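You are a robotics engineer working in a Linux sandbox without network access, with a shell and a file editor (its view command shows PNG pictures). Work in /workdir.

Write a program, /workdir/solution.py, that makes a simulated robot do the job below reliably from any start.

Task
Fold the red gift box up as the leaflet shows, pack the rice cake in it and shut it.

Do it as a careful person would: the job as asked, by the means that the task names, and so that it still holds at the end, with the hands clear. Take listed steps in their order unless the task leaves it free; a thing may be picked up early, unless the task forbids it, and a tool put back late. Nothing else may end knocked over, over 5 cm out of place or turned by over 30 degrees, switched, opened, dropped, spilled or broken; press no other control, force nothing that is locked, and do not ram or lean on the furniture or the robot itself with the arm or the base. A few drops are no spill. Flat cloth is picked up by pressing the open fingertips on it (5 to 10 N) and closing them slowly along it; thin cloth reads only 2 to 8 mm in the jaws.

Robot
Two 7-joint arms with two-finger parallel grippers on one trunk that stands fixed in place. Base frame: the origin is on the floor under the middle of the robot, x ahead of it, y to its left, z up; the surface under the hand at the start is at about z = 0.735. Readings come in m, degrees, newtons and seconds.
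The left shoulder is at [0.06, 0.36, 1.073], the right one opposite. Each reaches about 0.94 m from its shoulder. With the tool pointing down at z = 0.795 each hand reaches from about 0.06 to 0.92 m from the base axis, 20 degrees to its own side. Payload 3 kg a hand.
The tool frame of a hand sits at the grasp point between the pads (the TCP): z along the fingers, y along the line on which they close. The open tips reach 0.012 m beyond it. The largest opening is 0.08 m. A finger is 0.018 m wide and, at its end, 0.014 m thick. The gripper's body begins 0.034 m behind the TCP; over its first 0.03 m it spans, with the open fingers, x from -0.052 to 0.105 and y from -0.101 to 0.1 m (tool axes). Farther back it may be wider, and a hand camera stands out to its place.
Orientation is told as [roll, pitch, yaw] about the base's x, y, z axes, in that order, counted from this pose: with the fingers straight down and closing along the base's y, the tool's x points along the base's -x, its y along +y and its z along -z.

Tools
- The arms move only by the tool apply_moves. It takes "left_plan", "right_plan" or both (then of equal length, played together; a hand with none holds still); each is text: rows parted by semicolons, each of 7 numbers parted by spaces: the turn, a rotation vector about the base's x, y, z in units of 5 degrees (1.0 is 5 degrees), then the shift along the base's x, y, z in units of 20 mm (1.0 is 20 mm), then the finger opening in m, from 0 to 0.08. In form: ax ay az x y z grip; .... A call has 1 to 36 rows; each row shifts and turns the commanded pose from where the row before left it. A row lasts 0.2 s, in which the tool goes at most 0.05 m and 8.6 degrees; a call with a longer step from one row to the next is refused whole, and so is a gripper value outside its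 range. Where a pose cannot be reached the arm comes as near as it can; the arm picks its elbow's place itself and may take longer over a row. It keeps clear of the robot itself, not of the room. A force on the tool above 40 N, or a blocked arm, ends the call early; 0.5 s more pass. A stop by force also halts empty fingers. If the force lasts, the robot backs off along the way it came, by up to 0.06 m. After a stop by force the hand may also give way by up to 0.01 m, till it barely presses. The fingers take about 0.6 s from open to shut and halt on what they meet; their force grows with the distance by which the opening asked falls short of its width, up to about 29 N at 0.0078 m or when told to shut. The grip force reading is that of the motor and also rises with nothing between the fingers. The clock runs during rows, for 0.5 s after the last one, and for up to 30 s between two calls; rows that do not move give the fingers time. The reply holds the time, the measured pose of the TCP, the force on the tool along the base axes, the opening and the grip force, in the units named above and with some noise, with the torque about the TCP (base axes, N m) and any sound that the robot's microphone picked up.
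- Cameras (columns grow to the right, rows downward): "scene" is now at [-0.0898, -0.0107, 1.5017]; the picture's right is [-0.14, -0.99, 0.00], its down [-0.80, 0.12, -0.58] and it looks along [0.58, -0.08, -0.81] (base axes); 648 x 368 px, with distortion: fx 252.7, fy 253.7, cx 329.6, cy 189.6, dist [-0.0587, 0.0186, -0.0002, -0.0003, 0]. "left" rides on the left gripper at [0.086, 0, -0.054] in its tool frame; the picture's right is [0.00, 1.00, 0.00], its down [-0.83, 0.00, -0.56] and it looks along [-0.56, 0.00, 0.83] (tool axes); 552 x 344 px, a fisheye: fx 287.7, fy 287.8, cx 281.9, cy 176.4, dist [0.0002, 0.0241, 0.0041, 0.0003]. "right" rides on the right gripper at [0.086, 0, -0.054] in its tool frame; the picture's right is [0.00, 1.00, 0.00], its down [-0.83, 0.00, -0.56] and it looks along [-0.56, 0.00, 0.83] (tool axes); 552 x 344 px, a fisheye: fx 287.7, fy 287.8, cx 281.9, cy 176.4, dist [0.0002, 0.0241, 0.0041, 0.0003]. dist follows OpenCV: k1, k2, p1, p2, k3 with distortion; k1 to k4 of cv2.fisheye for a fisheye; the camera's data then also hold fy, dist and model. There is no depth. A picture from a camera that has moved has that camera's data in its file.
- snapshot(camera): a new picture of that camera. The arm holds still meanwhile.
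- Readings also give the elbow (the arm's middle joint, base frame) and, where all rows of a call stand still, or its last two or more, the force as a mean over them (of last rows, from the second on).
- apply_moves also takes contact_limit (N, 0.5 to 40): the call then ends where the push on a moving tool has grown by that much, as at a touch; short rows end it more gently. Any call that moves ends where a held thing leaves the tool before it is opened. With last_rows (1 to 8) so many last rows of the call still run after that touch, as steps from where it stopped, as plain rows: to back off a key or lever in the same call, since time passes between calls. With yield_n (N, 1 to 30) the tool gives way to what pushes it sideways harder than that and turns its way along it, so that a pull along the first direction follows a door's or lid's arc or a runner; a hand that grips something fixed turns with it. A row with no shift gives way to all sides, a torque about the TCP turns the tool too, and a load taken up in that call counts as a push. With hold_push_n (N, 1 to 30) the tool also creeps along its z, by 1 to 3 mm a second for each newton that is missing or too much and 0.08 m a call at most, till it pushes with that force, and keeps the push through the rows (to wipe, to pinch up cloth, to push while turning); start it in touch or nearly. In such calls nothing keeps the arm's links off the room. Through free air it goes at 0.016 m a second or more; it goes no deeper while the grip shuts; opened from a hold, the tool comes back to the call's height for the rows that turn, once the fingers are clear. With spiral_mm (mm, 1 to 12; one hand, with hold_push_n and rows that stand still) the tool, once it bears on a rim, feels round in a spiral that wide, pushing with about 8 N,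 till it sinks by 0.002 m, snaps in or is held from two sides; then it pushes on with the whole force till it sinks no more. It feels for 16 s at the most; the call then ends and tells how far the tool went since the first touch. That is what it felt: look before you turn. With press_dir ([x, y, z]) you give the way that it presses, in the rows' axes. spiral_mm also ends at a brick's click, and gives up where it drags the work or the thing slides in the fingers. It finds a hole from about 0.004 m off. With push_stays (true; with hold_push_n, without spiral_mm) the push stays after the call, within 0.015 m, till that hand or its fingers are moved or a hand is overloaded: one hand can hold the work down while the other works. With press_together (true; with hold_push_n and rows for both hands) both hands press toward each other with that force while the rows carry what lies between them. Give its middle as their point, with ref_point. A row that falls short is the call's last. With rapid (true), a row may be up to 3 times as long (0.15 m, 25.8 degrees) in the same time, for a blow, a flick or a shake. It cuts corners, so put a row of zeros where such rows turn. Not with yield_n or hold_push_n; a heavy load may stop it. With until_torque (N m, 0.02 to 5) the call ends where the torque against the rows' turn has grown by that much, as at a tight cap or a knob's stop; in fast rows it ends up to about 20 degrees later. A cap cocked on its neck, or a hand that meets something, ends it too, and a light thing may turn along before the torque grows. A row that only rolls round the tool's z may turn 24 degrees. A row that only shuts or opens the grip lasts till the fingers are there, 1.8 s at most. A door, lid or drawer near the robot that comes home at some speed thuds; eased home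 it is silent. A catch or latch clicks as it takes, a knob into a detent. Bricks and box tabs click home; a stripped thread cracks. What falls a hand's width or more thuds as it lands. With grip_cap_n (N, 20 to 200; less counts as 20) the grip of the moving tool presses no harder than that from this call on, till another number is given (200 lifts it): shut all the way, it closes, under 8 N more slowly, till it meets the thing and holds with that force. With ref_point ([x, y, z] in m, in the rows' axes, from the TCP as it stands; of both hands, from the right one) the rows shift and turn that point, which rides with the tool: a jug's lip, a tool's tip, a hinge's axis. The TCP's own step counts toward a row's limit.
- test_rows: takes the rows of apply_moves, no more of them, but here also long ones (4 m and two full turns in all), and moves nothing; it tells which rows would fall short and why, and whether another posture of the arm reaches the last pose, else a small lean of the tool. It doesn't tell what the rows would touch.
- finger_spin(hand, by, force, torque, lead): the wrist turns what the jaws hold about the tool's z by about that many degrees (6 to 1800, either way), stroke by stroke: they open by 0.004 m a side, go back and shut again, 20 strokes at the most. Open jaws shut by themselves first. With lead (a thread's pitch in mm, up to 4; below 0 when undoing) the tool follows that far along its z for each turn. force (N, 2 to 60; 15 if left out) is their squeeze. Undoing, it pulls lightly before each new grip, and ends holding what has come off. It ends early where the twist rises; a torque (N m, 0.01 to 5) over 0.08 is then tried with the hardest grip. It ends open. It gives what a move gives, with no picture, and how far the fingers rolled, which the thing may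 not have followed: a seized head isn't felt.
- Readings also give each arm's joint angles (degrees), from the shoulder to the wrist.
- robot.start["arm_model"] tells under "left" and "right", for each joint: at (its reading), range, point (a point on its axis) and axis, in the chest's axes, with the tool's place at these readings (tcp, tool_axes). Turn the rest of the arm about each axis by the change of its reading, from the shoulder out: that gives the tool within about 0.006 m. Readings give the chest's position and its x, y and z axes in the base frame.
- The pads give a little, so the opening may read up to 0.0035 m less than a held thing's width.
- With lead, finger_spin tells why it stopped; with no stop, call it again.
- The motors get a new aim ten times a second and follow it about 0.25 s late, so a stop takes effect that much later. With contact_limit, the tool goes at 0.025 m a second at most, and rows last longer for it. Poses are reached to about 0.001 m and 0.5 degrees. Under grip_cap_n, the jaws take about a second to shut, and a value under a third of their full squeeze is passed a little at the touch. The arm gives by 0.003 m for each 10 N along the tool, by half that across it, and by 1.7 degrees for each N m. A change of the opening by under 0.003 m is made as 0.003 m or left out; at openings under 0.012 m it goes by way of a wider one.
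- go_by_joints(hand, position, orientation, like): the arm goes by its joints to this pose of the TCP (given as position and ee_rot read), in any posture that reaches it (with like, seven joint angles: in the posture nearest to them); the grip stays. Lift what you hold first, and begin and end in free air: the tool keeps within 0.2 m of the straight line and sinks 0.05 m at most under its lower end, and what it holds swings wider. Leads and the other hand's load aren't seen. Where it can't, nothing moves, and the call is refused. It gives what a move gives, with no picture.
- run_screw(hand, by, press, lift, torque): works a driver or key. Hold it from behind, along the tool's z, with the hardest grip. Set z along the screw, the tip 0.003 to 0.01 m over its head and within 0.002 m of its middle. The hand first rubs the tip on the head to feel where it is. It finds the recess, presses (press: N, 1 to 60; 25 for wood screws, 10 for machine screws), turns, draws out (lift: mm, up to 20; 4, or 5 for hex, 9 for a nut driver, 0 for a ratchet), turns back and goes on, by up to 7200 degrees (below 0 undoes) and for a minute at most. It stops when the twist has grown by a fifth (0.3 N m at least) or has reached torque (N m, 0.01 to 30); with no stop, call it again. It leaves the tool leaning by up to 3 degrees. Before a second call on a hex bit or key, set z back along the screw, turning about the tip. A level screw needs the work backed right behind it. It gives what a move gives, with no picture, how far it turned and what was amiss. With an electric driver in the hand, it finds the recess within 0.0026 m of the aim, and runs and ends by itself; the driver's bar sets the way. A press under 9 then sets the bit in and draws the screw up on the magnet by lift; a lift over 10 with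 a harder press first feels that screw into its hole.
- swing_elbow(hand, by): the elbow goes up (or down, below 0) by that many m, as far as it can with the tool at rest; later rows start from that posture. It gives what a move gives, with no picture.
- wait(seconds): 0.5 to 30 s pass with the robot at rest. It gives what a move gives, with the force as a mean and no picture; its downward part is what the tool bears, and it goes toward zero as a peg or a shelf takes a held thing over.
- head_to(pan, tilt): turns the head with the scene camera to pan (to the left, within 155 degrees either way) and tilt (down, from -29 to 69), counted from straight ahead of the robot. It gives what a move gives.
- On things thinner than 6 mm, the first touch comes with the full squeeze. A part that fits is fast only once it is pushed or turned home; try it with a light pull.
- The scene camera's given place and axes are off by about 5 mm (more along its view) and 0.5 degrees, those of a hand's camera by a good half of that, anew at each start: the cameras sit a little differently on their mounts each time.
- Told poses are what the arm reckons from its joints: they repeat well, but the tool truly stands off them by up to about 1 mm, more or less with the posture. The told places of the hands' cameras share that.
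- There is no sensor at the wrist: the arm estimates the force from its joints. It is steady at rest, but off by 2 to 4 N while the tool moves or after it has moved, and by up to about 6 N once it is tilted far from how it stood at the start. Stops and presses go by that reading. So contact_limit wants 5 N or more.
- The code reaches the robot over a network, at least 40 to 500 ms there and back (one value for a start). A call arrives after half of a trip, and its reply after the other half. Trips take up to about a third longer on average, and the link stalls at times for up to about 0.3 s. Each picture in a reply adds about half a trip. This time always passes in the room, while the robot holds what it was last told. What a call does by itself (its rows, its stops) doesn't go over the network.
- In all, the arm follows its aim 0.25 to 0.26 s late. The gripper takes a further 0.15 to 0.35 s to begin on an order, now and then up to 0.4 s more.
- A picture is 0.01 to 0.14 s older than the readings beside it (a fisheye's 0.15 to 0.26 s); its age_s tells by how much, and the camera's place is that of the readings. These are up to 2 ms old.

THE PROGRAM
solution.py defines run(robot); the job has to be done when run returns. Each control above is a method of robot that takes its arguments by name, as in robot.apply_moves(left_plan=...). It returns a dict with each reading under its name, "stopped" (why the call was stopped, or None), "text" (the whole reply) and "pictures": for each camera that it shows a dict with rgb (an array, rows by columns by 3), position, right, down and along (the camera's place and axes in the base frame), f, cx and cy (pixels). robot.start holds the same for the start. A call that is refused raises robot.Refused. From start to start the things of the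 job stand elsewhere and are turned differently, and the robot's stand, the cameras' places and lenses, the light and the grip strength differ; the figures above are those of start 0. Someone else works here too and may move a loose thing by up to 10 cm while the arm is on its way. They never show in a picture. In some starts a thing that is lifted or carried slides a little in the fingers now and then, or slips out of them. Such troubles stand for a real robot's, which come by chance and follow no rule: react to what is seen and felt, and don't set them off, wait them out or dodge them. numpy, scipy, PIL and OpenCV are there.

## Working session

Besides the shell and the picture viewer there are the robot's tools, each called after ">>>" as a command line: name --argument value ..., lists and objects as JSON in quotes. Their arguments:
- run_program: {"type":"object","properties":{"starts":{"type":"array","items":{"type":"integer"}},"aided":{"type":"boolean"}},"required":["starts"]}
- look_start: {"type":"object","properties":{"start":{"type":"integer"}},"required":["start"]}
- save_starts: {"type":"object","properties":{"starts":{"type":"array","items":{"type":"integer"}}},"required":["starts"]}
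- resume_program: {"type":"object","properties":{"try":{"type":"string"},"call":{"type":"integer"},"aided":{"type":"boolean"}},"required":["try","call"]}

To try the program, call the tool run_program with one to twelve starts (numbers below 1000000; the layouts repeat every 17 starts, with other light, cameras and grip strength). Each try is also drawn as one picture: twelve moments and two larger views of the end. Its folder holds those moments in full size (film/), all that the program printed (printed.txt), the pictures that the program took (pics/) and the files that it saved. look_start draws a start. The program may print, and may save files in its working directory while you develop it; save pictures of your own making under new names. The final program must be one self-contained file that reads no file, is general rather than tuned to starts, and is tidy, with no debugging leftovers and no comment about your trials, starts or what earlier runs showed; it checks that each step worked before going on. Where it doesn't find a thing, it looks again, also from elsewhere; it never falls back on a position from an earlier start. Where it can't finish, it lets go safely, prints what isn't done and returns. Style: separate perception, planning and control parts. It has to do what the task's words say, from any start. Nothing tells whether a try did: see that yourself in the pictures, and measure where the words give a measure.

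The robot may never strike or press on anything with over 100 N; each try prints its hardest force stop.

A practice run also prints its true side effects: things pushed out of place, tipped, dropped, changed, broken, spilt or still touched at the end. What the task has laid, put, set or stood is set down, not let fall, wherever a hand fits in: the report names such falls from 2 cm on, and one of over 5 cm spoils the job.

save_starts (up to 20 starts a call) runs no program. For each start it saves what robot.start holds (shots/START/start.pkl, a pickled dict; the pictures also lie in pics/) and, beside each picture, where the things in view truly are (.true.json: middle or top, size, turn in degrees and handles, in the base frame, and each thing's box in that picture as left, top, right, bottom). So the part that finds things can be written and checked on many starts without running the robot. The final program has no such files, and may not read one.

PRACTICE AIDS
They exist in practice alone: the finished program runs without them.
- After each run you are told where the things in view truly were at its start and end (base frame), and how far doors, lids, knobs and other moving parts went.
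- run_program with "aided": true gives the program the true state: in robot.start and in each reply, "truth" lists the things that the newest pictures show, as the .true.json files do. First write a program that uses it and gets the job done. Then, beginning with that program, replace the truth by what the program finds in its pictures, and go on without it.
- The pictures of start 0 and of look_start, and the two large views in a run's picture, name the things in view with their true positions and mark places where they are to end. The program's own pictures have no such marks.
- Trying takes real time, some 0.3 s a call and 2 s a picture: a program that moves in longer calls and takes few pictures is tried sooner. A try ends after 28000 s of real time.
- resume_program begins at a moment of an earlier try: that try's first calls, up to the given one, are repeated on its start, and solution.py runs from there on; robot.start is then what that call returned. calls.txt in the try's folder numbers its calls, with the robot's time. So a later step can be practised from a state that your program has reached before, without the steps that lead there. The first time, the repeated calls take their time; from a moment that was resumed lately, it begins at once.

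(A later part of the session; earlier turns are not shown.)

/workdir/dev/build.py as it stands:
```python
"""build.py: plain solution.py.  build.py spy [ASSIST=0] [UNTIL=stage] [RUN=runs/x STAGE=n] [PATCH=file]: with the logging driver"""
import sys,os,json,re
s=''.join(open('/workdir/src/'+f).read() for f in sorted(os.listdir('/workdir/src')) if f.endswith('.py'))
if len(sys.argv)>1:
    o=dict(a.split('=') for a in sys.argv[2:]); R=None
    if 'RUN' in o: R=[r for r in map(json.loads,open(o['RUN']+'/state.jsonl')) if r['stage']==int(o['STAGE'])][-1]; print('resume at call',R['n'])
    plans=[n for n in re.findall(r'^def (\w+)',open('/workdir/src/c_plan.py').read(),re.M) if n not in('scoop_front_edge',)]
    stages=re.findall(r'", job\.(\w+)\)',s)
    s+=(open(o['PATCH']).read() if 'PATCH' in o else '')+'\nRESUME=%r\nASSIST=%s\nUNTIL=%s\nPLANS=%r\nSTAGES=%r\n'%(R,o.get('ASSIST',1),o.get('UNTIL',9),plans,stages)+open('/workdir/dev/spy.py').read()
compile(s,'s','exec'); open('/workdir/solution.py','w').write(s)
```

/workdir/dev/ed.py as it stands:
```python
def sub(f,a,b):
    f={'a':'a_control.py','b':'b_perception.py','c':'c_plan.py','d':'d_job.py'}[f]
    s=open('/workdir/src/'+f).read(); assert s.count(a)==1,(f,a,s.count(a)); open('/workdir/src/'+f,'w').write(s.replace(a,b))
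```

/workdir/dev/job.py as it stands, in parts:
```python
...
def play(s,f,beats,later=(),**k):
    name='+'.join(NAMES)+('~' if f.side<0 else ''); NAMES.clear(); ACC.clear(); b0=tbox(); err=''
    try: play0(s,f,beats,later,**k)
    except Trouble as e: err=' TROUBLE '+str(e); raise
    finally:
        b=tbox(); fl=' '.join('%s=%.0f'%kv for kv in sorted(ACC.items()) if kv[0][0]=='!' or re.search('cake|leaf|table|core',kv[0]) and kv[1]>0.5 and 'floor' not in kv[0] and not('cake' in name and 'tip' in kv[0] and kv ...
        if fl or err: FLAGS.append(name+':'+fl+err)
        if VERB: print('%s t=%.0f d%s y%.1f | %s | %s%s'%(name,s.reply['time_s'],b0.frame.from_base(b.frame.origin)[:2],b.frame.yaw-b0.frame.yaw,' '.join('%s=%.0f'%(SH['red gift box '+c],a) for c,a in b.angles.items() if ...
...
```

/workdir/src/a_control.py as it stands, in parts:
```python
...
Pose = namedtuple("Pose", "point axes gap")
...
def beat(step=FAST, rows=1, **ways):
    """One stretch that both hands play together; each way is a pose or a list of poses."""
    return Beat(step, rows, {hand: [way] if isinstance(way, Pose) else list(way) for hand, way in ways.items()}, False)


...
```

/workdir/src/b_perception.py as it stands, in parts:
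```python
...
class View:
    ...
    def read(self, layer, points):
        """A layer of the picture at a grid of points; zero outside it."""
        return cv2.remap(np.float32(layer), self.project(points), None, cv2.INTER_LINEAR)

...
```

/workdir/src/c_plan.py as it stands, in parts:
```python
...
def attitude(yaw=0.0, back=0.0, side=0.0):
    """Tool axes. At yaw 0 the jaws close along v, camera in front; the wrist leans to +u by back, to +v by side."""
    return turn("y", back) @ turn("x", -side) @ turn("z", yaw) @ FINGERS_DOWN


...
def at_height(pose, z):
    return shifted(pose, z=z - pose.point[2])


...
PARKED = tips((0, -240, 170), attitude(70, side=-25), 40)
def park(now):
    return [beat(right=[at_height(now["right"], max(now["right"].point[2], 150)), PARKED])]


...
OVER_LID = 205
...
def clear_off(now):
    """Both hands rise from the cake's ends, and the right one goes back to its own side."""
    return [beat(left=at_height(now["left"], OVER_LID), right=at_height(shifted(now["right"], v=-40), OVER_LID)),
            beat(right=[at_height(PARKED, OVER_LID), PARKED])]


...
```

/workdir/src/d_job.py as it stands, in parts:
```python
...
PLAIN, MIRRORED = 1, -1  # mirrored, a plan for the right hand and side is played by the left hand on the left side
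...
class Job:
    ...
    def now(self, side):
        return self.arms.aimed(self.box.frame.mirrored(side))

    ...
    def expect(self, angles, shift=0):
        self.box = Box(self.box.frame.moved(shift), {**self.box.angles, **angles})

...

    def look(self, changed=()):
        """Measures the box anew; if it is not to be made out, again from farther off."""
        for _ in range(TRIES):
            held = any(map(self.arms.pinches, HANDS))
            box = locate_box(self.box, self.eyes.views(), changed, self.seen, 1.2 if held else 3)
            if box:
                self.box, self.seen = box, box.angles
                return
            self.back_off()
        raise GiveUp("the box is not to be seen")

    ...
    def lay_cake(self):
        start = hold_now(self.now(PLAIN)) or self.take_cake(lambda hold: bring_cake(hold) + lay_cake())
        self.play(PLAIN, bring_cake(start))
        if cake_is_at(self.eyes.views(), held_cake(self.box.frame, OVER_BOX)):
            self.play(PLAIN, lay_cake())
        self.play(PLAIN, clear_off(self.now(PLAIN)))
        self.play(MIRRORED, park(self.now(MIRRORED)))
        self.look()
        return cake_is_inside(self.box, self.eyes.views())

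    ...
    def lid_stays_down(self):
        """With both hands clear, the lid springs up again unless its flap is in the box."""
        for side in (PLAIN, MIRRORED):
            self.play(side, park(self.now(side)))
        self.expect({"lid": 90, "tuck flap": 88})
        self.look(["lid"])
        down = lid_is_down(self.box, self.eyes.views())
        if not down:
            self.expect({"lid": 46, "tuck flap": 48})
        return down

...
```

```bash
cd /workdir && export OMP_NUM_THREADS=1 OPENBLAS_NUM_THREADS=1 && python3 - <<'E'
exec(open('/workdir/dev/ed.py').read())
sub('c','''            beat(right=[at_height(PARKED, OVER_LID), PARKED])]
''','''            beat(right=Pose(np.array([0, -170, OVER_LID]), attitude(90), 76))]
''')
sub('d','''        self.play(MIRRORED, park(self.now(MIRRORED)))
        self.look()
        return cake_is_inside''','''        self.park_hands()
        self.look()
        return cake_is_inside''')
sub('d','''        for side in (PLAIN, MIRRORED):
            self.play(side, park(self.now(side)))
        self.expect({"lid": 90''','''        self.park_hands()
        self.expect({"lid": 90''')
sub('d','''    def look(self, changed=()):''','''    def park_hands(self):
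        for side in (PLAIN, MIRRORED):
            self.play(side, park(self.now(side)))

    def look(self, changed=()):''')
E
(NOISE=1 python3 dev/job.py 7 0 > /tmp/a.txt 2>&1 & NOISE=1 python3 dev/job.py -v 5 > /tmp/b.txt 2>&1; wait); cat /tmp/a.txt | grep -v "^The box is" | sed "s/[LR]tip[+-]\/core=[0-9]* \?//g; s/'[a-z_+]*:',\? \?//g; s/carry_cake+//g" | cut -c1-300; grep -A22 "^bar_side" /tmp/b.txt | cut -c1-230 | head -34
```

```text
== 7 t=397 [546. -41.] F=87 B=88 Lid=93 T=86 ['release_cake+lay_cake:B/cake=2']
== 0 t=401 [ 461. -156.] F=87 B=88 Lid=92 T=86 ['release_cake+lay_cake:B/cake=1']
bar_side~ t=151 d[15.  0.] y-2.3 | F=84 B=85 Lid=3 lfe=90 lbe=90 lo=91 lt=86 li=4 rfe=75 rbe=77 ro=36 | F/Lshank+=9 F/Ltip+=8 Lbody/li=8 Lbody/lt=10 Lid/Rtip+=35 Lid/Rtip-=31 Rtip+/rw=6 Rtip-/rw=7
let_go_lid~ t=152 d[ 1. -0.] y0.2 | B=81 rfe=77 rbe=74 ro=39 | Lbody/li=8 Lbody/lt=9 Lid/Rtip+=34 Lid/Rtip-=26
park t=157 d[ 1. -0.] y0.2 | B=78 rbe=72 ro=41 | Lbody/li=10 Lbody/lt=13
      look: off [ 1. -1.] -2 B=78(85) rfe=78(69) ro=41(18)
roll_side t=167 d[2. 0.] y0.4 | F=82 lo=87 lt=88 rfe=89 rbe=88 ro=88 rt=88 ri=53 | Lbody/li=11 Lbody/lt=13
seat_side t=169 d[ 0. -0.] y-0.1 | rt=81 ri=82 | Lbody/li=11 Lbody/lt=12 Rtip-/ro=7
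squeeze_side t=172 d[ 1. 11.] y-0.3 | B=83 lo=90 lt=96 li=10 ro=86 rt=143 ri=74 | Lbody/li=28 Lbody/lt=26 Rtip+/rfe=48 Rtip-/ri=60 Rtip-/ro=9
press_side+squeeze_side+squeeze_side t=173 d[-0.  0.] y-0.0 |  | F/Lbody=13 Lbody/li=24 Rtip+/rfe=30 Rtip-/ri=41
leave_side t=178 d[  0. -19.] y-0.1 | B=86 lfe=87 lo=81 lt=87 li=15 rt=150 ri=98 | F/Lbody=30 F/Lshank+=11 Lbody/li=22 Rtip+/rfe=30 Rtip-/ri=41 TROUBLE stopped in row 7: force on the tool passed its limit (left hand)
 t=179 d[0. 1.] y0.2 | li=18 ri=100 | F/Lbody=20 Rtip+/rfe=14 Rtip-/ri=13
Trying to fold the right double wall: stopped in row 7: force on the tool passed its limit (left hand).
draw_back t=180 d[-11.  -6.] y-7.9 | lo=77 lt=89 li=15 ri=104 | F/Lbody=26 Lbody/li=23 Lbody/lt=8 Rtip+/rfe=15 Rtip-/ri=8
      look: off [ -6. -14.] -8 F=81(88) lo=77(89) li=16(4) rt=151(82) ri=104(98)
roll_side t=193 d[0. 6.] y0.1 | F=87 B=88 lo=75 li=15 ri=99 | Lbody/li=23 Lbody/lt=10 Rtip-/ri=40 TROUBLE stopped in row 8: force on the tool passed its limit (right hand)
 t=194 d[0. 0.] y-0.0 | lt=96 li=9 | Lbody/li=15 Rtip-/ri=13
leave_side t=198 d[0. 6.] y0.2 | lo=79 ri=104 | Lbody/li=15 Rtip-/ri=15
      look: off [ 2. 11.] -0 F=88(81) lt=96(89) li=10(15)
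Trying to fold the right double wall: it has not worked yet.
roll_side t=212 d[-0.  6.] y0.4 | lo=76 lt=91 li=14 ri=99 | F/Lbody=20 Lbody/li=17 Rtip-/ri=40 TROUBLE stopped in row 9: force on the tool passed its limit (right hand)
 t=213 d[0. 0.] y-0.0 | lt=93 | Lbody/li=11 Rtip-/ri=14
leave_side t=217 d[0. 5.] y0.4 | lo=78 ri=104 | F/Lbody=13 Lbody/li=11 Rtip-/ri=17
      look: off [0. 9.] 0 li=14(10)
Trying to fold the right double wall: it has not worked yet.
```

```bash
cd /workdir && rm -rf dev/src_bak6 && cp -r src dev/src_bak6; python3 dev/wrap.py; python3 dev/build.py spy ASSIST=0
```

```text
(no output)
```

>>> run_program --starts '[510,512,513,514,516,517,518,520,522,523,525,526]'

```text
start 510: the program ran to its end; ended at 488 s after 260 calls; force stops 0; side effects: none; picture: runs/090_start510/film.png
truly, at the start (base frame, m): red gift box middle [0.386, -0.191, 0.745], turned -89.0 degrees; rice cake middle [0.488, 0.083, 0.765], turned -3.0 degrees; red gift box inside top [0.39, -0.191, 0.747], turned -89.0 degrees; red gift box right inner wall middle [0.39, -0.384, 0.745], turned to -0.0 degrees (shut 90.0, open 0.0); red gift box right wall top middle [0.389, -0.352, 0.745], turned to -0.0 degrees (shut 90.0, open 0.0); red gift box right outer wall middle [0.388, -0.319, 0.745], turned to 0.0 degrees (shut 90.0, open 0.0); red gift box right back ear middle [0.462, -0.305, 0.745], turned to 0.0 degrees (shut 90.0, open 0.0); red gift box right front ear middle [0.314, -0.308, 0.745], turned to -0.0 degrees (shut 90.0, open 0.0); red gift box right lid wing middle [0.538, -0.297, 0.745], turned to 0.0 degrees (shut 90.0, open 0.0); red gift box back wall middle [0.462, -0.19, 0.745], turned to -0.0 degrees (shut 90.0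, open 0.0); red gift box front wall middle [0.31, -0.193, 0.745], turned to 0.0 degrees (shut 90.0, open 0.0); red gift box lid middle [0.536, -0.188, 0.745], turned to -0.0 degrees (shut 90.0, open 0.0); gift box work board middle [0.571, -0.188, 0.739], turned -89.0 degrees; red gift box tuck flap middle [0.607, -0.187, 0.745], turned to -0.0 degrees (shut 90.0, open 0.0); gift box leaflet middle [0.749, -0.184, 0.877], turned -89.0 degrees; red gift box left back ear middle [0.458, -0.075, 0.745], turned to 0.0 degrees (shut 90.0, open 0.0)
truly, at the end (base frame, m): red gift box right wall top middle [0.439, -0.24, 0.805], turned to 83.5 degrees (shut 90.0, open 0.0); red gift box left wall top middle [0.449, -0.05, 0.805], turned to 83.1 degrees (shut 90.0, open 0.0); red gift box right outer wall middle [0.439, -0.243, 0.775], turned to 89.6 degrees (shut 90.0, open 0.0); red gift box left outer wall middle [0.449, -0.047, 0.775], turned to 89.6 degrees (shut 90.0, open 0.0); red gift box right inner wall middle [0.439, -0.236, 0.777], turned to 95.8 degrees (shut 90.0, open 0.0); red gift box left inner wall middle [0.449, -0.054, 0.777], turned to 96.2 degrees (shut 90.0, open 0.0); red gift box lid middle [0.445, -0.145, 0.803], turned to 91.5 degrees (shut 90.0, open 0.0); red gift box back wall middle [0.49, -0.147, 0.775], turned to 90.1 degrees (shut 90.0, open 0.0); red gift box front wall middle [0.397, -0.143, 0.775], turned to 89.6 degrees (shut 90.0, open 0.0); gift box work board middle [0.571, -0.188, 0.739], turned -89.0 degrees; gift box leaflet middle [0.75, -0.184, 0.877], turned -89.0 degrees
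truly, parts that move: red gift box right inner wall turns from 90 (shut) to 0 (open) degrees: -0 at the start, -0 to 109.9 on the way, 95.8 at the end; red gift box right wall top turns from 90 (shut) to 0 (open) degrees: -0 at the start, -0 to 92.6 on the way, 83.5 at the end; red gift box right outer wall turns from 90 (shut) to 0 (open) degrees: 0 at the start, 0 to 90.4 on the way, 89.6 at the end; red gift box right back ear turns from 90 (shut) to 0 (open) degrees: 0 at the start, -0.1 to 89.8 on the way, 89.4 at the end; red gift box right front ear turns from 90 (shut) to 0 (open) degrees: -0 at the start, -0 to 89.8 on the way, 89.4 at the end; red gift box right lid wing turns from 90 (shut) to 0 (open) degrees: 0 at the start, -1.2 to 110.1 on the way, 88.9 at the end; red gift box back wall turns from 90 (shut) to 0 (open) degrees: -0 at the start, -0 to 98 on the way, 90.1 at the end; red gift box front wall turns from 90 (shut) to 0 (open) degrees: 0 at the start, -0.7 to 89.6 on the way, 89.6 at the end
Trying to line the rice cake up: the rice cake is no longer where it was.
The box is folded, packed and shut.

start 512: the program ran to its end; ended at 392 s after 202 calls; force stops 0; side effects: none; picture: runs/090_start512/film.png
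truly, at the start (base frame, m): red gift box middle [0.37, -0.021, 0.745], turned -90.0 degrees; rice cake middle [0.546, 0.253, 0.765], turned -139.0 degrees; red gift box inside top [0.374, -0.021, 0.747], turned -90.0 degrees; red gift box right lid wing middle [0.52, -0.128, 0.745], turned to 0.0 degrees (shut 90.0, open 0.0); red gift box right back ear middle [0.445, -0.135, 0.745], turned to 0.0 degrees (shut 90.0, open 0.0); gift box leaflet middle [0.734, -0.019, 0.877], turned -90.0 degrees; red gift box lid middle [0.521, -0.02, 0.745], turned to -0.0 degrees (shut 90.0, open 0.0); red gift box tuck flap middle [0.591, -0.02, 0.745], turned to -0.0 degrees (shut 90.0, open 0.0); gift box work board middle [0.555, -0.02, 0.739], turned -90.0 degrees; red gift box right wall top middle [0.371, -0.181, 0.745], turned to -0.0 degrees (shut 90.0, open 0.0); red gift box right outer wall middle [0.37, -0.149, 0.745], turned to 0.0 degrees (shut 90.0, open 0.0); red gift box back wall middle [0.446, -0.02, 0.745], turned to -0.0 degrees (shut 90.0, open 0.0); red gift box right inner wall middle [0.371, -0.213, 0.745], turned to -0.0 degrees (shut 90.0, open 0.0); red gift box right front ear middle [0.296, -0.136, 0.745], turned to -0.0 degrees (shut 90.0, open 0.0); red gift box left lid wing middle [0.52, 0.088, 0.745], turned to 0.0 degrees (shut 90.0, open 0.0); red gift box left back ear middle [0.444, 0.095, 0.745], turned to 0.0 degrees (shut 90.0, open 0.0)
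truly, at the end (base frame, m): red gift box middle [0.451, -0.166, 0.745], turned -92.0 degrees; rice cake middle [0.545, 0.293, 0.758], turned -180.0 degrees; red gift box inside top [0.455, -0.166, 0.747], turned -92.0 degrees; red gift box left lid wing middle [0.525, -0.077, 0.848], turned to 75.7 degrees (shut 90.0, open 0.0); red gift box left wall top middle [0.455, -0.071, 0.805], turned to 84.7 degrees (shut 90.0, open 0.0); red gift box left outer wall middle [0.455, -0.068, 0.775], turned to 89.5 degrees (shut 90.0, open 0.0); red gift box left inner wall middle [0.455, -0.075, 0.776], turned to 94.6 degrees (shut 90.0, open 0.0); gift box leaflet middle [0.734, -0.019, 0.877], turned -90.0 degrees; red gift box tuck flap middle [0.591, -0.171, 0.875], turned to -1.5 degrees (shut 90.0, open 0.0); red gift box lid middle [0.534, -0.169, 0.832], turned to -51.4 degrees (shut 90.0, open 0.0); gift box work board middle [0.555, -0.02, 0.739], turned -90.0 degrees; red gift box front wall middle [0.405, -0.165, 0.775], turned to 89.5 degrees (shut 90.0, open 0.0); red gift box back wall middle [0.498, -0.168, 0.775], turned to 89.1 degrees (shut 90.0, open 0.0); red gift box right wall top middle [0.448, -0.261, 0.805], turned to 82.2 degrees (shut 90.0, open 0.0); red gift box right lid wing middle [0.53, -0.278, 0.832], turned to 0.1 degrees (shut 90.0, open 0.0); red gift box right inner wall middle [0.448, -0.258, 0.777], turned to 97.1 degrees (shut 90.0, open 0.0)
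truly, parts that move: red gift box right lid wing turns from 90 (shut) to 0 (open) degrees: 0 at the start, -1.2 to 0.3 on the way, 0.1 at the end; red gift box right back ear turns from 90 (shut) to 0 (open) degrees: 0 at the start, -0.3 to 89.9 on the way, 89.4 at the end; red gift box lid turns from 90 (shut) to 0 (open) degrees: -0 at the start, -51.6 to 5.3 on the way, -51.4 at the end; red gift box tuck flap turns from 90 (shut) to 0 (open) degrees: -0 at the start, -1.5 to 2.1 on the way, -1.5 at the end; red gift box right wall top turns from 90 (shut) to 0 (open) degrees: -0 at the start, -0 to 85.7 on the way, 82.2 at the end; red gift box right outer wall turns from 90 (shut) to 0 (open) degrees: 0 at the start, 0 to 89.9 on the way, 89.6 at the end; red gift box back wall turns from 90 (shut) to 0 (open) degrees: -0 at the start, -0 to 98.1 on the way, 89.1 at the end; red gift box right inner wall turns from 90 (shut) to 0 (open) degrees: -0 at the start, -0.2 to 110.2 on the way, 97.1 at the end
Trying to fold the right double wall: it has not worked yet.
Trying to pack the rice cake: a hand fell short.
Trying to pack the rice cake: a hand fell short.
Trying to pack the rice cake: a hand fell short.
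Stopped: could not pack the rice cake. Not done: packing the rice cake, lid wings and tuck flap, shutting the lid.

start 513: the program ran to its end; ended at 452 s after 250 calls; force stops 0; side effects: none; picture: runs/090_start513/film.png
truly, at the start (base frame, m): red gift box middle [0.409, -0.23, 0.745], turned -88.0 degrees; rice cake middle [0.55, 0.029, 0.765], turned -34.0 degrees; red gift box inside top [0.413, -0.23, 0.747], turned -88.0 degrees; red gift box right inner wall middle [0.415, -0.423, 0.745], turned to -0.0 degrees (shut 90.0, open 0.0); red gift box right wall top middle [0.414, -0.391, 0.745], turned to -0.0 degrees (shut 90.0, open 0.0); red gift box right outer wall middle [0.413, -0.358, 0.745], turned to 0.0 degrees (shut 90.0, open 0.0); red gift box right back ear middle [0.487, -0.343, 0.745], turned to 0.0 degrees (shut 90.0, open 0.0); red gift box right front ear middle [0.338, -0.347, 0.745], turned to -0.0 degrees (shut 90.0, open 0.0); red gift box right lid wing middle [0.562, -0.334, 0.745], turned to 0.0 degrees (shut 90.0, open 0.0); red gift box left inner wall middle [0.404, -0.037, 0.745], turned to -0.0 degrees (shut 90.0, open 0.0); red gift box left wall top middle [0.405, -0.069, 0.745], turned to -0.0 degrees (shut 90.0, open 0.0); red gift box left back ear middle [0.48, -0.113, 0.745], turned to 0.0 degrees (shut 90.0, open 0.0); red gift box left outer wall middle [0.405, -0.102, 0.745], turned to 0.0 degrees (shut 90.0, open 0.0); red gift box back wall middle [0.485, -0.228, 0.745], turned to -0.0 degrees (shut 90.0, open 0.0); red gift box left lid wing middle [0.556, -0.117, 0.745], turned to 0.0 degrees (shut 90.0, open 0.0); red gift box front wall middle [0.333, -0.232, 0.745], turned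 to 0.0 degrees (shut 90.0, open 0.0)
truly, at the end (base frame, m): red gift box left wall top middle [0.46, -0.036, 0.805], turned to 73.3 degrees (shut 90.0, open 0.0); red gift box right wall top middle [0.472, -0.226, 0.804], turned to 88.9 degrees (shut 90.0, open 0.0); red gift box left outer wall middle [0.46, -0.033, 0.775], turned to 88.9 degrees (shut 90.0, open 0.0); red gift box right outer wall middle [0.473, -0.23, 0.775], turned to 89.5 degrees (shut 90.0, open 0.0); red gift box right inner wall middle [0.472, -0.223, 0.776], turned to 90.4 degrees (shut 90.0, open 0.0); red gift box left inner wall middle [0.461, -0.045, 0.779], turned to 94.2 degrees (shut 90.0, open 0.0); gift box work board middle [0.594, -0.225, 0.739], turned -88.0 degrees; red gift box lid middle [0.469, -0.131, 0.802], turned to 93.4 degrees (shut 90.0, open 0.0); red gift box front wall middle [0.42, -0.134, 0.775], turned to 89.5 degrees (shut 90.0, open 0.0); gift box leaflet middle [0.773, -0.22, 0.877], turned -88.0 degrees
truly, parts that move: red gift box right inner wall turns from 90 (shut) to 0 (open) degrees: -0 at the start, -0.1 to 110.7 on the way, 90.4 at the end; red gift box right wall top turns from 90 (shut) to 0 (open) degrees: -0 at the start, -0 to 92.2 on the way, 88.9 at the end; red gift box right outer wall turns from 90 (shut) to 0 (open) degrees: 0 at the start, 0 to 90.4 on the way, 89.5 at the end; red gift box right back ear turns from 90 (shut) to 0 (open) degrees: 0 at the start, -0.2 to 89.8 on the way, 89.4 at the end; red gift box right front ear turns from 90 (shut) to 0 (open) degrees: -0 at the start, -0 to 89.8 on the way, 89.4 at the end; red gift box right lid wing turns from 90 (shut) to 0 (open) degrees: 0 at the start, -0.6 to 111.1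 on the way, 88.9 at the end; red gift box left inner wall turns from 90 (shut) to 0 (open) degrees: -0 at the start, -0 to 118.6 on the way, 94.2 at the end; red gift box left wall top turns from 90 (shut) to 0 (open) degrees: -0 at the start, -0.3 to 98 on the way, 73.3 at the end
Trying to fold the right double wall: it has not worked yet.
The box is folded, packed and shut.

start 514: the program ran to its end; ended at 474 s after 246 calls; force stops 0; side effects: none; picture: runs/090_start514/film.png
truly, at the start (base frame, m): red gift box middle [0.376, -0.14, 0.745], turned -86.0 degrees; rice cake middle [0.486, 0.136, 0.765], turned -11.0 degrees; red gift box inside top [0.38, -0.14, 0.747], turned -86.0 degrees; red gift box right wall top middle [0.386, -0.301, 0.745], turned to -0.0 degrees (shut 90.0, open 0.0); red gift box right inner wall middle [0.388, -0.333, 0.745], turned to -0.0 degrees (shut 90.0, open 0.0); red gift box right outer wall middle [0.384, -0.268, 0.745], turned to 0.0 degrees (shut 90.0, open 0.0); red gift box right back ear middle [0.457, -0.25, 0.745], turned to 0.0 degrees (shut 90.0, open 0.0); red gift box right front ear middle [0.308, -0.259, 0.745], turned to -0.0 degrees (shut 90.0, open 0.0); red gift box right lid wing middle [0.532, -0.239, 0.745], turned to 0.0 degrees (shut 90.0, open 0.0); red gift box left inner wall middle [0.364, 0.052, 0.745], turned to -0.0 degrees (shut 90.0, open 0.0); red gift box left wall top middle [0.366, 0.021, 0.745], turned to -0.0 degrees (shut 90.0, open 0.0); red gift box back wall middle [0.452, -0.135, 0.745], turned to -0.0 degrees (shut 90.0, open 0.0); red gift box left outer wall middle [0.368, -0.012, 0.745], turned to 0.0 degrees (shut 90.0, open 0.0); red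 gift box left back ear middle [0.443, -0.021, 0.745], turned to 0.0 degrees (shut 90.0, open 0.0); red gift box front wall middle [0.3, -0.145, 0.745], turned to 0.0 degrees (shut 90.0, open 0.0); red gift box lid middle [0.526, -0.131, 0.745], turned to -0.0 degrees (shut 90.0, open 0.0)
truly, at the end (base frame, m): red gift box right wall top middle [0.463, -0.285, 0.805], turned to 88.6 degrees (shut 90.0, open 0.0); red gift box left wall top middle [0.458, -0.094, 0.805], turned to 87.8 degrees (shut 90.0, open 0.0); red gift box right outer wall middle [0.463, -0.288, 0.775], turned to 89.5 degrees (shut 90.0, open 0.0); red gift box left outer wall middle [0.458, -0.091, 0.775], turned to 89.5 degrees (shut 90.0, open 0.0); red gift box right inner wall middle [0.462, -0.281, 0.776], turned to 90.7 degrees (shut 90.0, open 0.0); red gift box left lid wing middle [0.46, -0.102, 0.782], turned to 88.9 degrees (shut 90.0, open 0.0); red gift box left inner wall middle [0.458, -0.098, 0.776], turned to 91.5 degrees (shut 90.0, open 0.0); red gift box lid middle [0.461, -0.189, 0.803], turned to 91.5 degrees (shut 90.0, open 0.0); gift box work board middle [0.561, -0.129, 0.739], turned -86.0 degrees; red gift box front wall middle [0.414, -0.19, 0.775], turned to 89.5 degrees (shut 90.0, open 0.0); gift box leaflet middle [0.739, -0.118, 0.877], turned -86.0 degrees
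truly, parts that move: red gift box right wall top turns from 90 (shut) to 0 (open) degrees: -0 at the start, -0 to 92 on the way, 88.6 at the end; red gift box right inner wall turns from 90 (shut) to 0 (open) degrees: -0 at the start, -0 to 109.6 on the way, 90.7 at the end; red gift box right outer wall turns from 90 (shut) to 0 (open) degrees: 0 at the start, 0 to 90.4 on the way, 89.5 at the end; red gift box right back ear turns from 90 (shut) to 0 (open) degrees: 0 at the start, -0.1 to 89.9 on the way, 89.4 at the end; red gift box right front ear turns from 90 (shut) to 0 (open) degrees: -0 at the start, -0 to 89.9 on the way, 89.4 at the end; red gift box right lid wing turns from 90 (shut) to 0 (open) degrees: 0 at the start, -0.6 to 110.1 on the way, 88.9 at the end; red gift box left inner wall turns from 90 (shut) to 0 (open) degrees: -0 at the start, -0 to 108.3 on the way, 91.5 at the end; red gift box left wall top turns from 90 (shut) to 0 (open) degrees: -0 at the start, -0.3 to 98.2 on the way, 87.8 at the end
The box is folded, packed and shut.

start 516: the program ran to its end; ended at 431 s after 245 calls; force stops 1, the hardest at 40 N; side effects: none; picture: runs/090_start516/film.png
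truly, at the start (base frame, m): red gift box middle [0.434, -0.14, 0.745], turned -91.0 degrees; rice cake middle [0.545, 0.095, 0.765], turned 59.0 degrees; red gift box inside top [0.438, -0.14, 0.747], turned -91.0 degrees; red gift box right inner wall middle [0.429, -0.332, 0.745], turned to -0.0 degrees (shut 90.0, open 0.0); red gift box right wall top middle [0.43, -0.3, 0.745], turned to -0.0 degrees (shut 90.0, open 0.0); red gift box right back ear middle [0.506, -0.256, 0.745], turned to 0.0 degrees (shut 90.0, open 0.0); red gift box right lid wing middle [0.581, -0.251, 0.745], turned to 0.0 degrees (shut 90.0, open 0.0); red gift box right outer wall middle [0.431, -0.268, 0.745], turned to 0.0 degrees (shut 90.0, open 0.0); red gift box left inner wall middle [0.439, 0.053, 0.745], turned to -0.0 degrees (shut 90.0, open 0.0); red gift box left wall top middle [0.438, 0.021, 0.745], turned to -0.0 degrees (shut 90.0, open 0.0); red gift box left back ear middle [0.511, -0.026, 0.745], turned to 0.0 degrees (shut 90.0, open 0.0); red gift box left lid wing middle [0.587, -0.035, 0.745], turned to 0.0 degrees (shut 90.0, open 0.0); red gift box left outer wall middle [0.437, -0.012, 0.745], turned to 0.0 degrees (shut 90.0, open 0.0); red gift box right front ear middle [0.357, -0.253, 0.745], turned to -0.0 degrees (shut 90.0, open 0.0); red gift box left front ear middle [0.362, -0.023, 0.745], turned to -0.0 degrees (shut 90.0, open 0.0); red gift box back wall middle [0.51, -0.141, 0.745], turned to -0.0 degrees (shut 90.0, open 0.0)
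truly, at the end (base frame, m): red gift box right wall top middle [0.467, -0.314, 0.805], turned to 79.7 degrees (shut 90.0, open 0.0); red gift box left wall top middle [0.475, -0.123, 0.805], turned to 85.3 degrees (shut 90.0, open 0.0); red gift box right outer wall middle [0.467, -0.317, 0.775], turned to 89.6 degrees (shut 90.0, open 0.0); red gift box left outer wall middle [0.475, -0.12, 0.775], turned to 89.5 degrees (shut 90.0, open 0.0); red gift box right inner wall middle [0.467, -0.31, 0.777], turned to 99.5 degrees (shut 90.0, open 0.0); red gift box left inner wall middle [0.475, -0.127, 0.776], turned to 94.0 degrees (shut 90.0, open 0.0); red gift box lid middle [0.472, -0.219, 0.803], turned to 91.5 degrees (shut 90.0, open 0.0); gift box work board middle [0.619, -0.144, 0.739], turned -91.0 degrees; red gift box front wall middle [0.424, -0.217, 0.775], turned to 89.6 degrees (shut 90.0, open 0.0); gift box leaflet middle [0.798, -0.148, 0.877], turned -91.0 degrees
truly, parts that move: red gift box right inner wall turns from 90 (shut) to 0 (open) degrees: -0 at the start, -0 to 108 on the way, 99.5 at the end; red gift box right wall top turns from 90 (shut) to 0 (open) degrees: -0 at the start, -0 to 92.3 on the way, 79.7 at the end; red gift box right back ear turns from 90 (shut) to 0 (open) degrees: 0 at the start, -0.1 to 90.1 on the way, 89.4 at the end; red gift box right lid wing turns from 90 (shut) to 0 (open) degrees: 0 at the start, -0.6 to 112 on the way, 88.9 at the end; red gift box right outer wall turns from 90 (shut) to 0 (open) degrees: 0 at the start, 0 to 90.4 on the way, 89.6 at the end; red gift box left inner wall turns from 90 (shut) to 0 (open) degrees: -0 at the start, -0 to 108.2 on the way, 94 at the end; red gift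 box left wall top turns from 90 (shut) to 0 (open) degrees: -0 at the start, -0.2 to 97.4 on the way, 85.3 at the end; red gift box left back ear turns from 90 (shut) to 0 (open) degrees: 0 at the start, 0 to 99.7 on the way, 89.4 at the end
The box is folded, packed and shut.

start 517: the program ran to its end; ended at 578 s after 270 calls; force stops 0; side effects: none; picture: runs/090_start517/film.png
truly, at the start (base frame, m): red gift box middle [0.617, -0.108, 0.745], turned -43.0 degrees; rice cake middle [0.569, 0.121, 0.765], turned 51.0 degrees; red gift box inside top [0.62, -0.105, 0.747], turned -43.0 degrees; red gift box front wall middle [0.565, -0.163, 0.745], turned to 0.0 degrees (shut 90.0, open 0.0); red gift box left front ear middle [0.482, -0.083, 0.745], turned to -0.0 degrees (shut 90.0, open 0.0); red gift box right front ear middle [0.65, -0.241, 0.745], turned to -0.0 degrees (shut 90.0, open 0.0); red gift box left inner wall middle [0.476, 0.024, 0.745], turned to -0.0 degrees (shut 90.0, open 0.0); red gift box left lid wing middle [0.641, 0.076, 0.745], turned to 0.0 degrees (shut 90.0, open 0.0); red gift box left outer wall middle [0.524, -0.02, 0.745], turned to 0.0 degrees (shut 90.0, open 0.0); red gift box left back ear middle [0.584, 0.025, 0.745], turned to 0.0 degrees (shut 90.0, open 0.0); red gift box right outer wall middle [0.71, -0.195, 0.745], turned to 0.0 degrees (shut 90.0, open 0.0); red gift box left wall top middle [0.5, 0.002, 0.745], turned to -0.0 degrees (shut 90.0, open 0.0); red gift box right wall top middle [0.734, -0.218, 0.745], turned to -0.0 degrees (shut 90.0, open 0.0); red gift box back wall middle [0.669, -0.052, 0.745], turned to -0.0 degrees (shut 90.0, open 0.0); red gift box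 right inner wall middle [0.758, -0.24, 0.745], turned to -0.0 degrees (shut 90.0, open 0.0); red gift box right back ear middle [0.752, -0.132, 0.745], turned to 0.0 degrees (shut 90.0, open 0.0)
truly, at the end (base frame, m): red gift box right wall top middle [0.559, -0.142, 0.805], turned to 86.5 degrees (shut 90.0, open 0.0); red gift box left wall top middle [0.565, 0.048, 0.804], turned to 89.6 degrees (shut 90.0, open 0.0); red gift box right outer wall middle [0.559, -0.146, 0.775], turned to 89.5 degrees (shut 90.0, open 0.0); red gift box left outer wall middle [0.565, 0.051, 0.775], turned to 89.5 degrees (shut 90.0, open 0.0); red gift box right inner wall middle [0.559, -0.138, 0.776], turned to 92.8 degrees (shut 90.0, open 0.0); red gift box left inner wall middle [0.565, 0.044, 0.776], turned to 89.7 degrees (shut 90.0, open 0.0); red gift box lid middle [0.563, -0.047, 0.803], turned to 91.5 degrees (shut 90.0, open 0.0); red gift box front wall middle [0.515, -0.046, 0.775], turned to 89.4 degrees (shut 90.0, open 0.0); gift box work board middle [0.744, 0.027, 0.739], turned -43.0 degrees; gift box leaflet middle [0.866, 0.157, 0.877], turned -43.0 degrees
truly, parts that move: red gift box front wall turns from 90 (shut) to 0 (open) degrees: 0 at the start, -0.7 to 89.5 on the way, 89.4 at the end; red gift box left front ear turns from 90 (shut) to 0 (open) degrees: -0 at the start, -0 to 90.2 on the way, 89.4 at the end; red gift box right front ear turns from 90 (shut) to 0 (open) degrees: -0 at the start, -0 to 89.8 on the way, 89.4 at the end; red gift box left inner wall turns from 90 (shut) to 0 (open) degrees: -0 at the start, -0 to 107.2 on the way, 89.7 at the end; red gift box left lid wing turns from 90 (shut) to 0 (open) degrees: 0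 at the start, 0 to 111.6 on the way, 88.9 at the end; red gift box left outer wall turns from 90 (shut) to 0 (open) degrees: 0 at the start, 0 to 90.5 on the way, 89.5 at the end; red gift box left back ear turns from 90 (shut) to 0 (open) degrees: 0 at the start, -0.1 to 90.6 on the way, 89.4 at the end; red gift box right outer wall turns from 90 (shut) to 0 (open) degrees: 0 at the start, 0 to 90.4 on the way, 89.5 at the end
The box is folded, packed and shut.

start 518: the program ran to its end; ended at 425 s after 229 calls; force stops 0; side effects: none; picture: runs/090_start518/film.png
truly, at the start (base frame, m): red gift box middle [0.432, -0.186, 0.745], turned -93.0 degrees; rice cake middle [0.484, 0.213, 0.756], turned 18.0 degrees; red gift box inside top [0.436, -0.186, 0.747], turned -93.0 degrees; red gift box right lid wing middle [0.575, -0.303, 0.745], turned to 0.0 degrees (shut 90.0, open 0.0); red gift box right back ear middle [0.499, -0.305, 0.745], turned to 0.0 degrees (shut 90.0, open 0.0); red gift box lid middle [0.582, -0.195, 0.745], turned to -0.0 degrees (shut 90.0, open 0.0); red gift box right wall top middle [0.422, -0.346, 0.745], turned to -0.0 degrees (shut 90.0, open 0.0); red gift box right outer wall middle [0.424, -0.314, 0.745], turned to 0.0 degrees (shut 90.0, open 0.0); gift box leaflet middle [0.795, -0.208, 0.877], turned -93.0 degrees; red gift box tuck flap middle [0.653, -0.199, 0.745], turned to -0.0 degrees (shut 90.0, open 0.0); gift box work board middle [0.617, -0.197, 0.739], turned -93.0 degrees; red gift box right inner wall middle [0.42, -0.378, 0.745], turned to -0.0 degrees (shut 90.0, open 0.0); red gift box back wall middle [0.508, -0.19, 0.745], turned to -0.0 degrees (shut 90.0, open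 0.0); red gift box left inner wall middle [0.444, 0.007, 0.745], turned to -0.0 degrees (shut 90.0, open 0.0); red gift box left wall top middle [0.442, -0.025, 0.745], turned to -0.0 degrees (shut 90.0, open 0.0); red gift box left back ear middle [0.513, -0.076, 0.745], turned to 0.0 degrees (shut 90.0, open 0.0)
truly, at the end (base frame, m): red gift box right wall top middle [0.465, -0.279, 0.805], turned to 84.6 degrees (shut 90.0, open 0.0); red gift box left wall top middle [0.463, -0.089, 0.805], turned to 84.2 degrees (shut 90.0, open 0.0); red gift box right outer wall middle [0.465, -0.282, 0.775], turned to 89.5 degrees (shut 90.0, open 0.0); red gift box left outer wall middle [0.463, -0.085, 0.775], turned to 89.5 degrees (shut 90.0, open 0.0); red gift box right inner wall middle [0.465, -0.275, 0.776], turned to 94.7 degrees (shut 90.0, open 0.0); red gift box left inner wall middle [0.463, -0.092, 0.776], turned to 95.0 degrees (shut 90.0, open 0.0); red gift box lid middle [0.466, -0.184, 0.803], turned to 91.5 degrees (shut 90.0, open 0.0); red gift box front wall middle [0.417, -0.184, 0.775], turned to 89.5 degrees (shut 90.0, open 0.0); gift box work board middle [0.617, -0.197, 0.739], turned -93.0 degrees; gift box leaflet middle [0.795, -0.208, 0.877], turned -93.0 degrees
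truly, parts that move: red gift box right lid wing turns from 90 (shut) to 0 (open) degrees: 0 at the start, -0.7 to 111.2 on the way, 88.9 at the end; red gift box right back ear turns from 90 (shut) to 0 (open) degrees: 0 at the start, -0.2 to 90 on the way, 89.4 at the end; red gift box lid turns from 90 (shut) to 0 (open) degrees: -0 at the start, -51.9 to 91.5 on the way, 91.5 at the end; red gift box right wall top turns from 90 (shut) to 0 (open) degrees: -0 at the start, -0 to 92.1 on the way, 84.6 at the end; red gift box right outer wall turns from 90 (shut) to 0 (open) degrees: 0 at the start, 0 to 90.4 on the way, 89.5 at the end; red gift box tuck flap turns from 90 (shut) to 0 (open) degrees: -0 at the start, -1.5 to 122.6 on the way, 88 at the end; red gift box right inner wall turns from 90 (shut) to 0 (open) degrees: -0 at the start, -0 to 109.2 on the way, 94.7 at the end; red gift box back wall turns from 90 (shut) to 0 (open) degrees: -0 at the start, -0 to 98.1 on the way, 89.7 at the end
The box is folded, packed and shut.

start 520: the program ran to its end; ended at 470 s after 242 calls; force stops 0; side effects: none; picture: runs/090_start520/film.png
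truly, at the start (base frame, m): red gift box middle [0.385, -0.126, 0.745], turned -89.0 degrees; rice cake middle [0.511, 0.109, 0.765], turned -166.0 degrees; red gift box inside top [0.389, -0.126, 0.747], turned -89.0 degrees; red gift box right inner wall middle [0.39, -0.319, 0.745], turned to -0.0 degrees (shut 90.0, open 0.0); red gift box right back ear middle [0.462, -0.239, 0.745], turned to 0.0 degrees (shut 90.0, open 0.0); red gift box right wall top middle [0.389, -0.287, 0.745], turned to -0.0 degrees (shut 90.0, open 0.0); red gift box right lid wing middle [0.538, -0.23, 0.745], turned to 0.0 degrees (shut 90.0, open 0.0); red gift box right outer wall middle [0.388, -0.254, 0.745], turned to 0.0 degrees (shut 90.0, open 0.0); red gift box right front ear middle [0.313, -0.243, 0.745], turned to -0.0 degrees (shut 90.0, open 0.0); red gift box left lid wing middle [0.532, -0.014, 0.745], turned to 0.0 degrees (shut 90.0, open 0.0); red gift box left inner wall middle [0.38, 0.067, 0.745], turned to -0.0 degrees (shut 90.0, open 0.0); red gift box left back ear middle [0.456, -0.009, 0.745], turned to 0.0 degrees (shut 90.0, open 0.0); red gift box back wall middle [0.461, -0.124, 0.745], turned to -0.0 degrees (shut 90.0, open 0.0); red gift box lid middle [0.535, -0.122, 0.745], turned to -0.0 degrees (shut 90.0, open 0.0); red gift box left wall top middle [0.381, 0.035, 0.745], turned to -0.0 degrees (shut 90.0, open 0.0); gift box work board middle [0.57, -0.121, 0.739], turned -89.0 degrees
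truly, at the end (base frame, m): red gift box left wall top middle [0.457, -0.112, 0.805], turned to 85.2 degrees (shut 90.0, open 0.0); red gift box right wall top middle [0.463, -0.302, 0.805], turned to 87.4 degrees (shut 90.0, open 0.0); red gift box left outer wall middle [0.457, -0.109, 0.775], turned to 89.5 degrees (shut 90.0, open 0.0); red gift box right outer wall middle [0.463, -0.306, 0.775], turned to 89.5 degrees (shut 90.0, open 0.0); red gift box left inner wall middle [0.457, -0.116, 0.776], turned to 94.1 degrees (shut 90.0, open 0.0); red gift box right inner wall middle [0.463, -0.299, 0.776], turned to 91.9 degrees (shut 90.0, open 0.0); red gift box lid middle [0.461, -0.207, 0.803], turned to 91.5 degrees (shut 90.0, open 0.0); gift box work board middle [0.57, -0.121, 0.739], turned -88.0 degrees; red gift box front wall middle [0.413, -0.209, 0.775], turned to 89.5 degrees (shut 90.0, open 0.0); gift box leaflet middle [0.749, -0.117, 0.877], turned -88.0 degrees
truly, parts that move: red gift box right inner wall turns from 90 (shut) to 0 (open) degrees: -0 at the start, -0 to 109.5 on the way, 91.9 at the end; red gift box right back ear turns from 90 (shut) to 0 (open) degrees: 0 at the start, -0.1 to 89.8 on the way, 89.4 at the end; red gift box right wall top turns from 90 (shut) to 0 (open) degrees: -0 at the start, -0 to 92.2 on the way, 87.4 at the end; red gift box right lid wing turns from 90 (shut) to 0 (open) degrees: 0 at the start, -0.7 to 111.1 on the way, 88.9 at the end; red gift box right outer wall turns from 90 (shut) to 0 (open) degrees: 0 at the start, 0 to 90.4 on the way, 89.5 at the end; red gift box right front ear turns from 90 (shut) to 0 (open) degrees: -0 at the start, -0 to 89.8 on the way, 89.4 at the end; red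 gift box left lid wing turns from 90 (shut) to 0 (open) degrees: 0 at the start, 0 to 114.3 on the way, 88.9 at the end; red gift box left inner wall turns from 90 (shut) to 0 (open) degrees: -0 at the start, -0 to 109.4 on the way, 94.1 at the end
The box is folded, packed and shut.

start 522: the program ran to its end; ended at 415 s after 233 calls; force stops 1, the hardest at 48 N; side effects: none; picture: runs/090_start522/film.png
truly, at the start (base frame, m): red gift box middle [0.437, -0.17, 0.745], turned -88.0 degrees; rice cake middle [0.479, 0.181, 0.756], turned -2.0 degrees; red gift box inside top [0.441, -0.17, 0.747], turned -88.0 degrees; red gift box right outer wall middle [0.441, -0.298, 0.745], turned to 0.0 degrees (shut 90.0, open 0.0); red gift box right wall top middle [0.442, -0.331, 0.745], turned to -0.0 degrees (shut 90.0, open 0.0); red gift box right inner wall middle [0.443, -0.363, 0.745], turned to -0.0 degrees (shut 90.0, open 0.0); red gift box right back ear middle [0.515, -0.282, 0.745], turned to 0.0 degrees (shut 90.0, open 0.0); red gift box right front ear middle [0.366, -0.287, 0.745], turned to -0.0 degrees (shut 90.0, open 0.0); red gift box right lid wing middle [0.59, -0.273, 0.745], turned to 0.0 degrees (shut 90.0, open 0.0); red gift box back wall middle [0.513, -0.167, 0.745], turned to -0.0 degrees (shut 90.0, open 0.0); red gift box front wall middle [0.361, -0.172, 0.745], turned to 0.0 degrees (shut 90.0, open 0.0); red gift box lid middle [0.587, -0.165, 0.745], turned to -0.0 degrees (shut 90.0, open 0.0); red gift box left lid wing middle [0.583, -0.057, 0.745], turned to 0.0 degrees (shut 90.0, open 0.0); gift box work board middle [0.622, -0.164, 0.739], turned -88.0 degrees; red gift box left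 back ear middle [0.507, -0.052, 0.745], turned to 0.0 degrees (shut 90.0, open 0.0); red gift box tuck flap middle [0.658, -0.162, 0.745], turned to -0.0 degrees (shut 90.0, open 0.0)
truly, at the end (base frame, m): red gift box right wall top middle [0.486, -0.289, 0.804], turned to 93.0 degrees (shut 90.0, open 0.0); red gift box left wall top middle [0.469, -0.099, 0.804], turned to 94.0 degrees (shut 90.0, open 0.0); red gift box right outer wall middle [0.487, -0.292, 0.775], turned to 89.5 degrees (shut 90.0, open 0.0); red gift box left outer wall middle [0.469, -0.096, 0.775], turned to 89.5 degrees (shut 90.0, open 0.0); red gift box left lid wing middle [0.472, -0.107, 0.781], turned to 88.9 degrees (shut 90.0, open 0.0); red gift box right inner wall middle [0.486, -0.285, 0.775], turned to 86.3 degrees (shut 90.0, open 0.0); red gift box left inner wall middle [0.469, -0.103, 0.775], turned to 85.2 degrees (shut 90.0, open 0.0); red gift box lid middle [0.478, -0.194, 0.803], turned to 91.5 degrees (shut 90.0, open 0.0); red gift box front wall middle [0.431, -0.198, 0.775], turned to 89.6 degrees (shut 90.0, open 0.0); gift box work board middle [0.622, -0.164, 0.739], turned -88.0 degrees; gift box leaflet middle [0.801, -0.158, 0.877], turned -88.0 degrees
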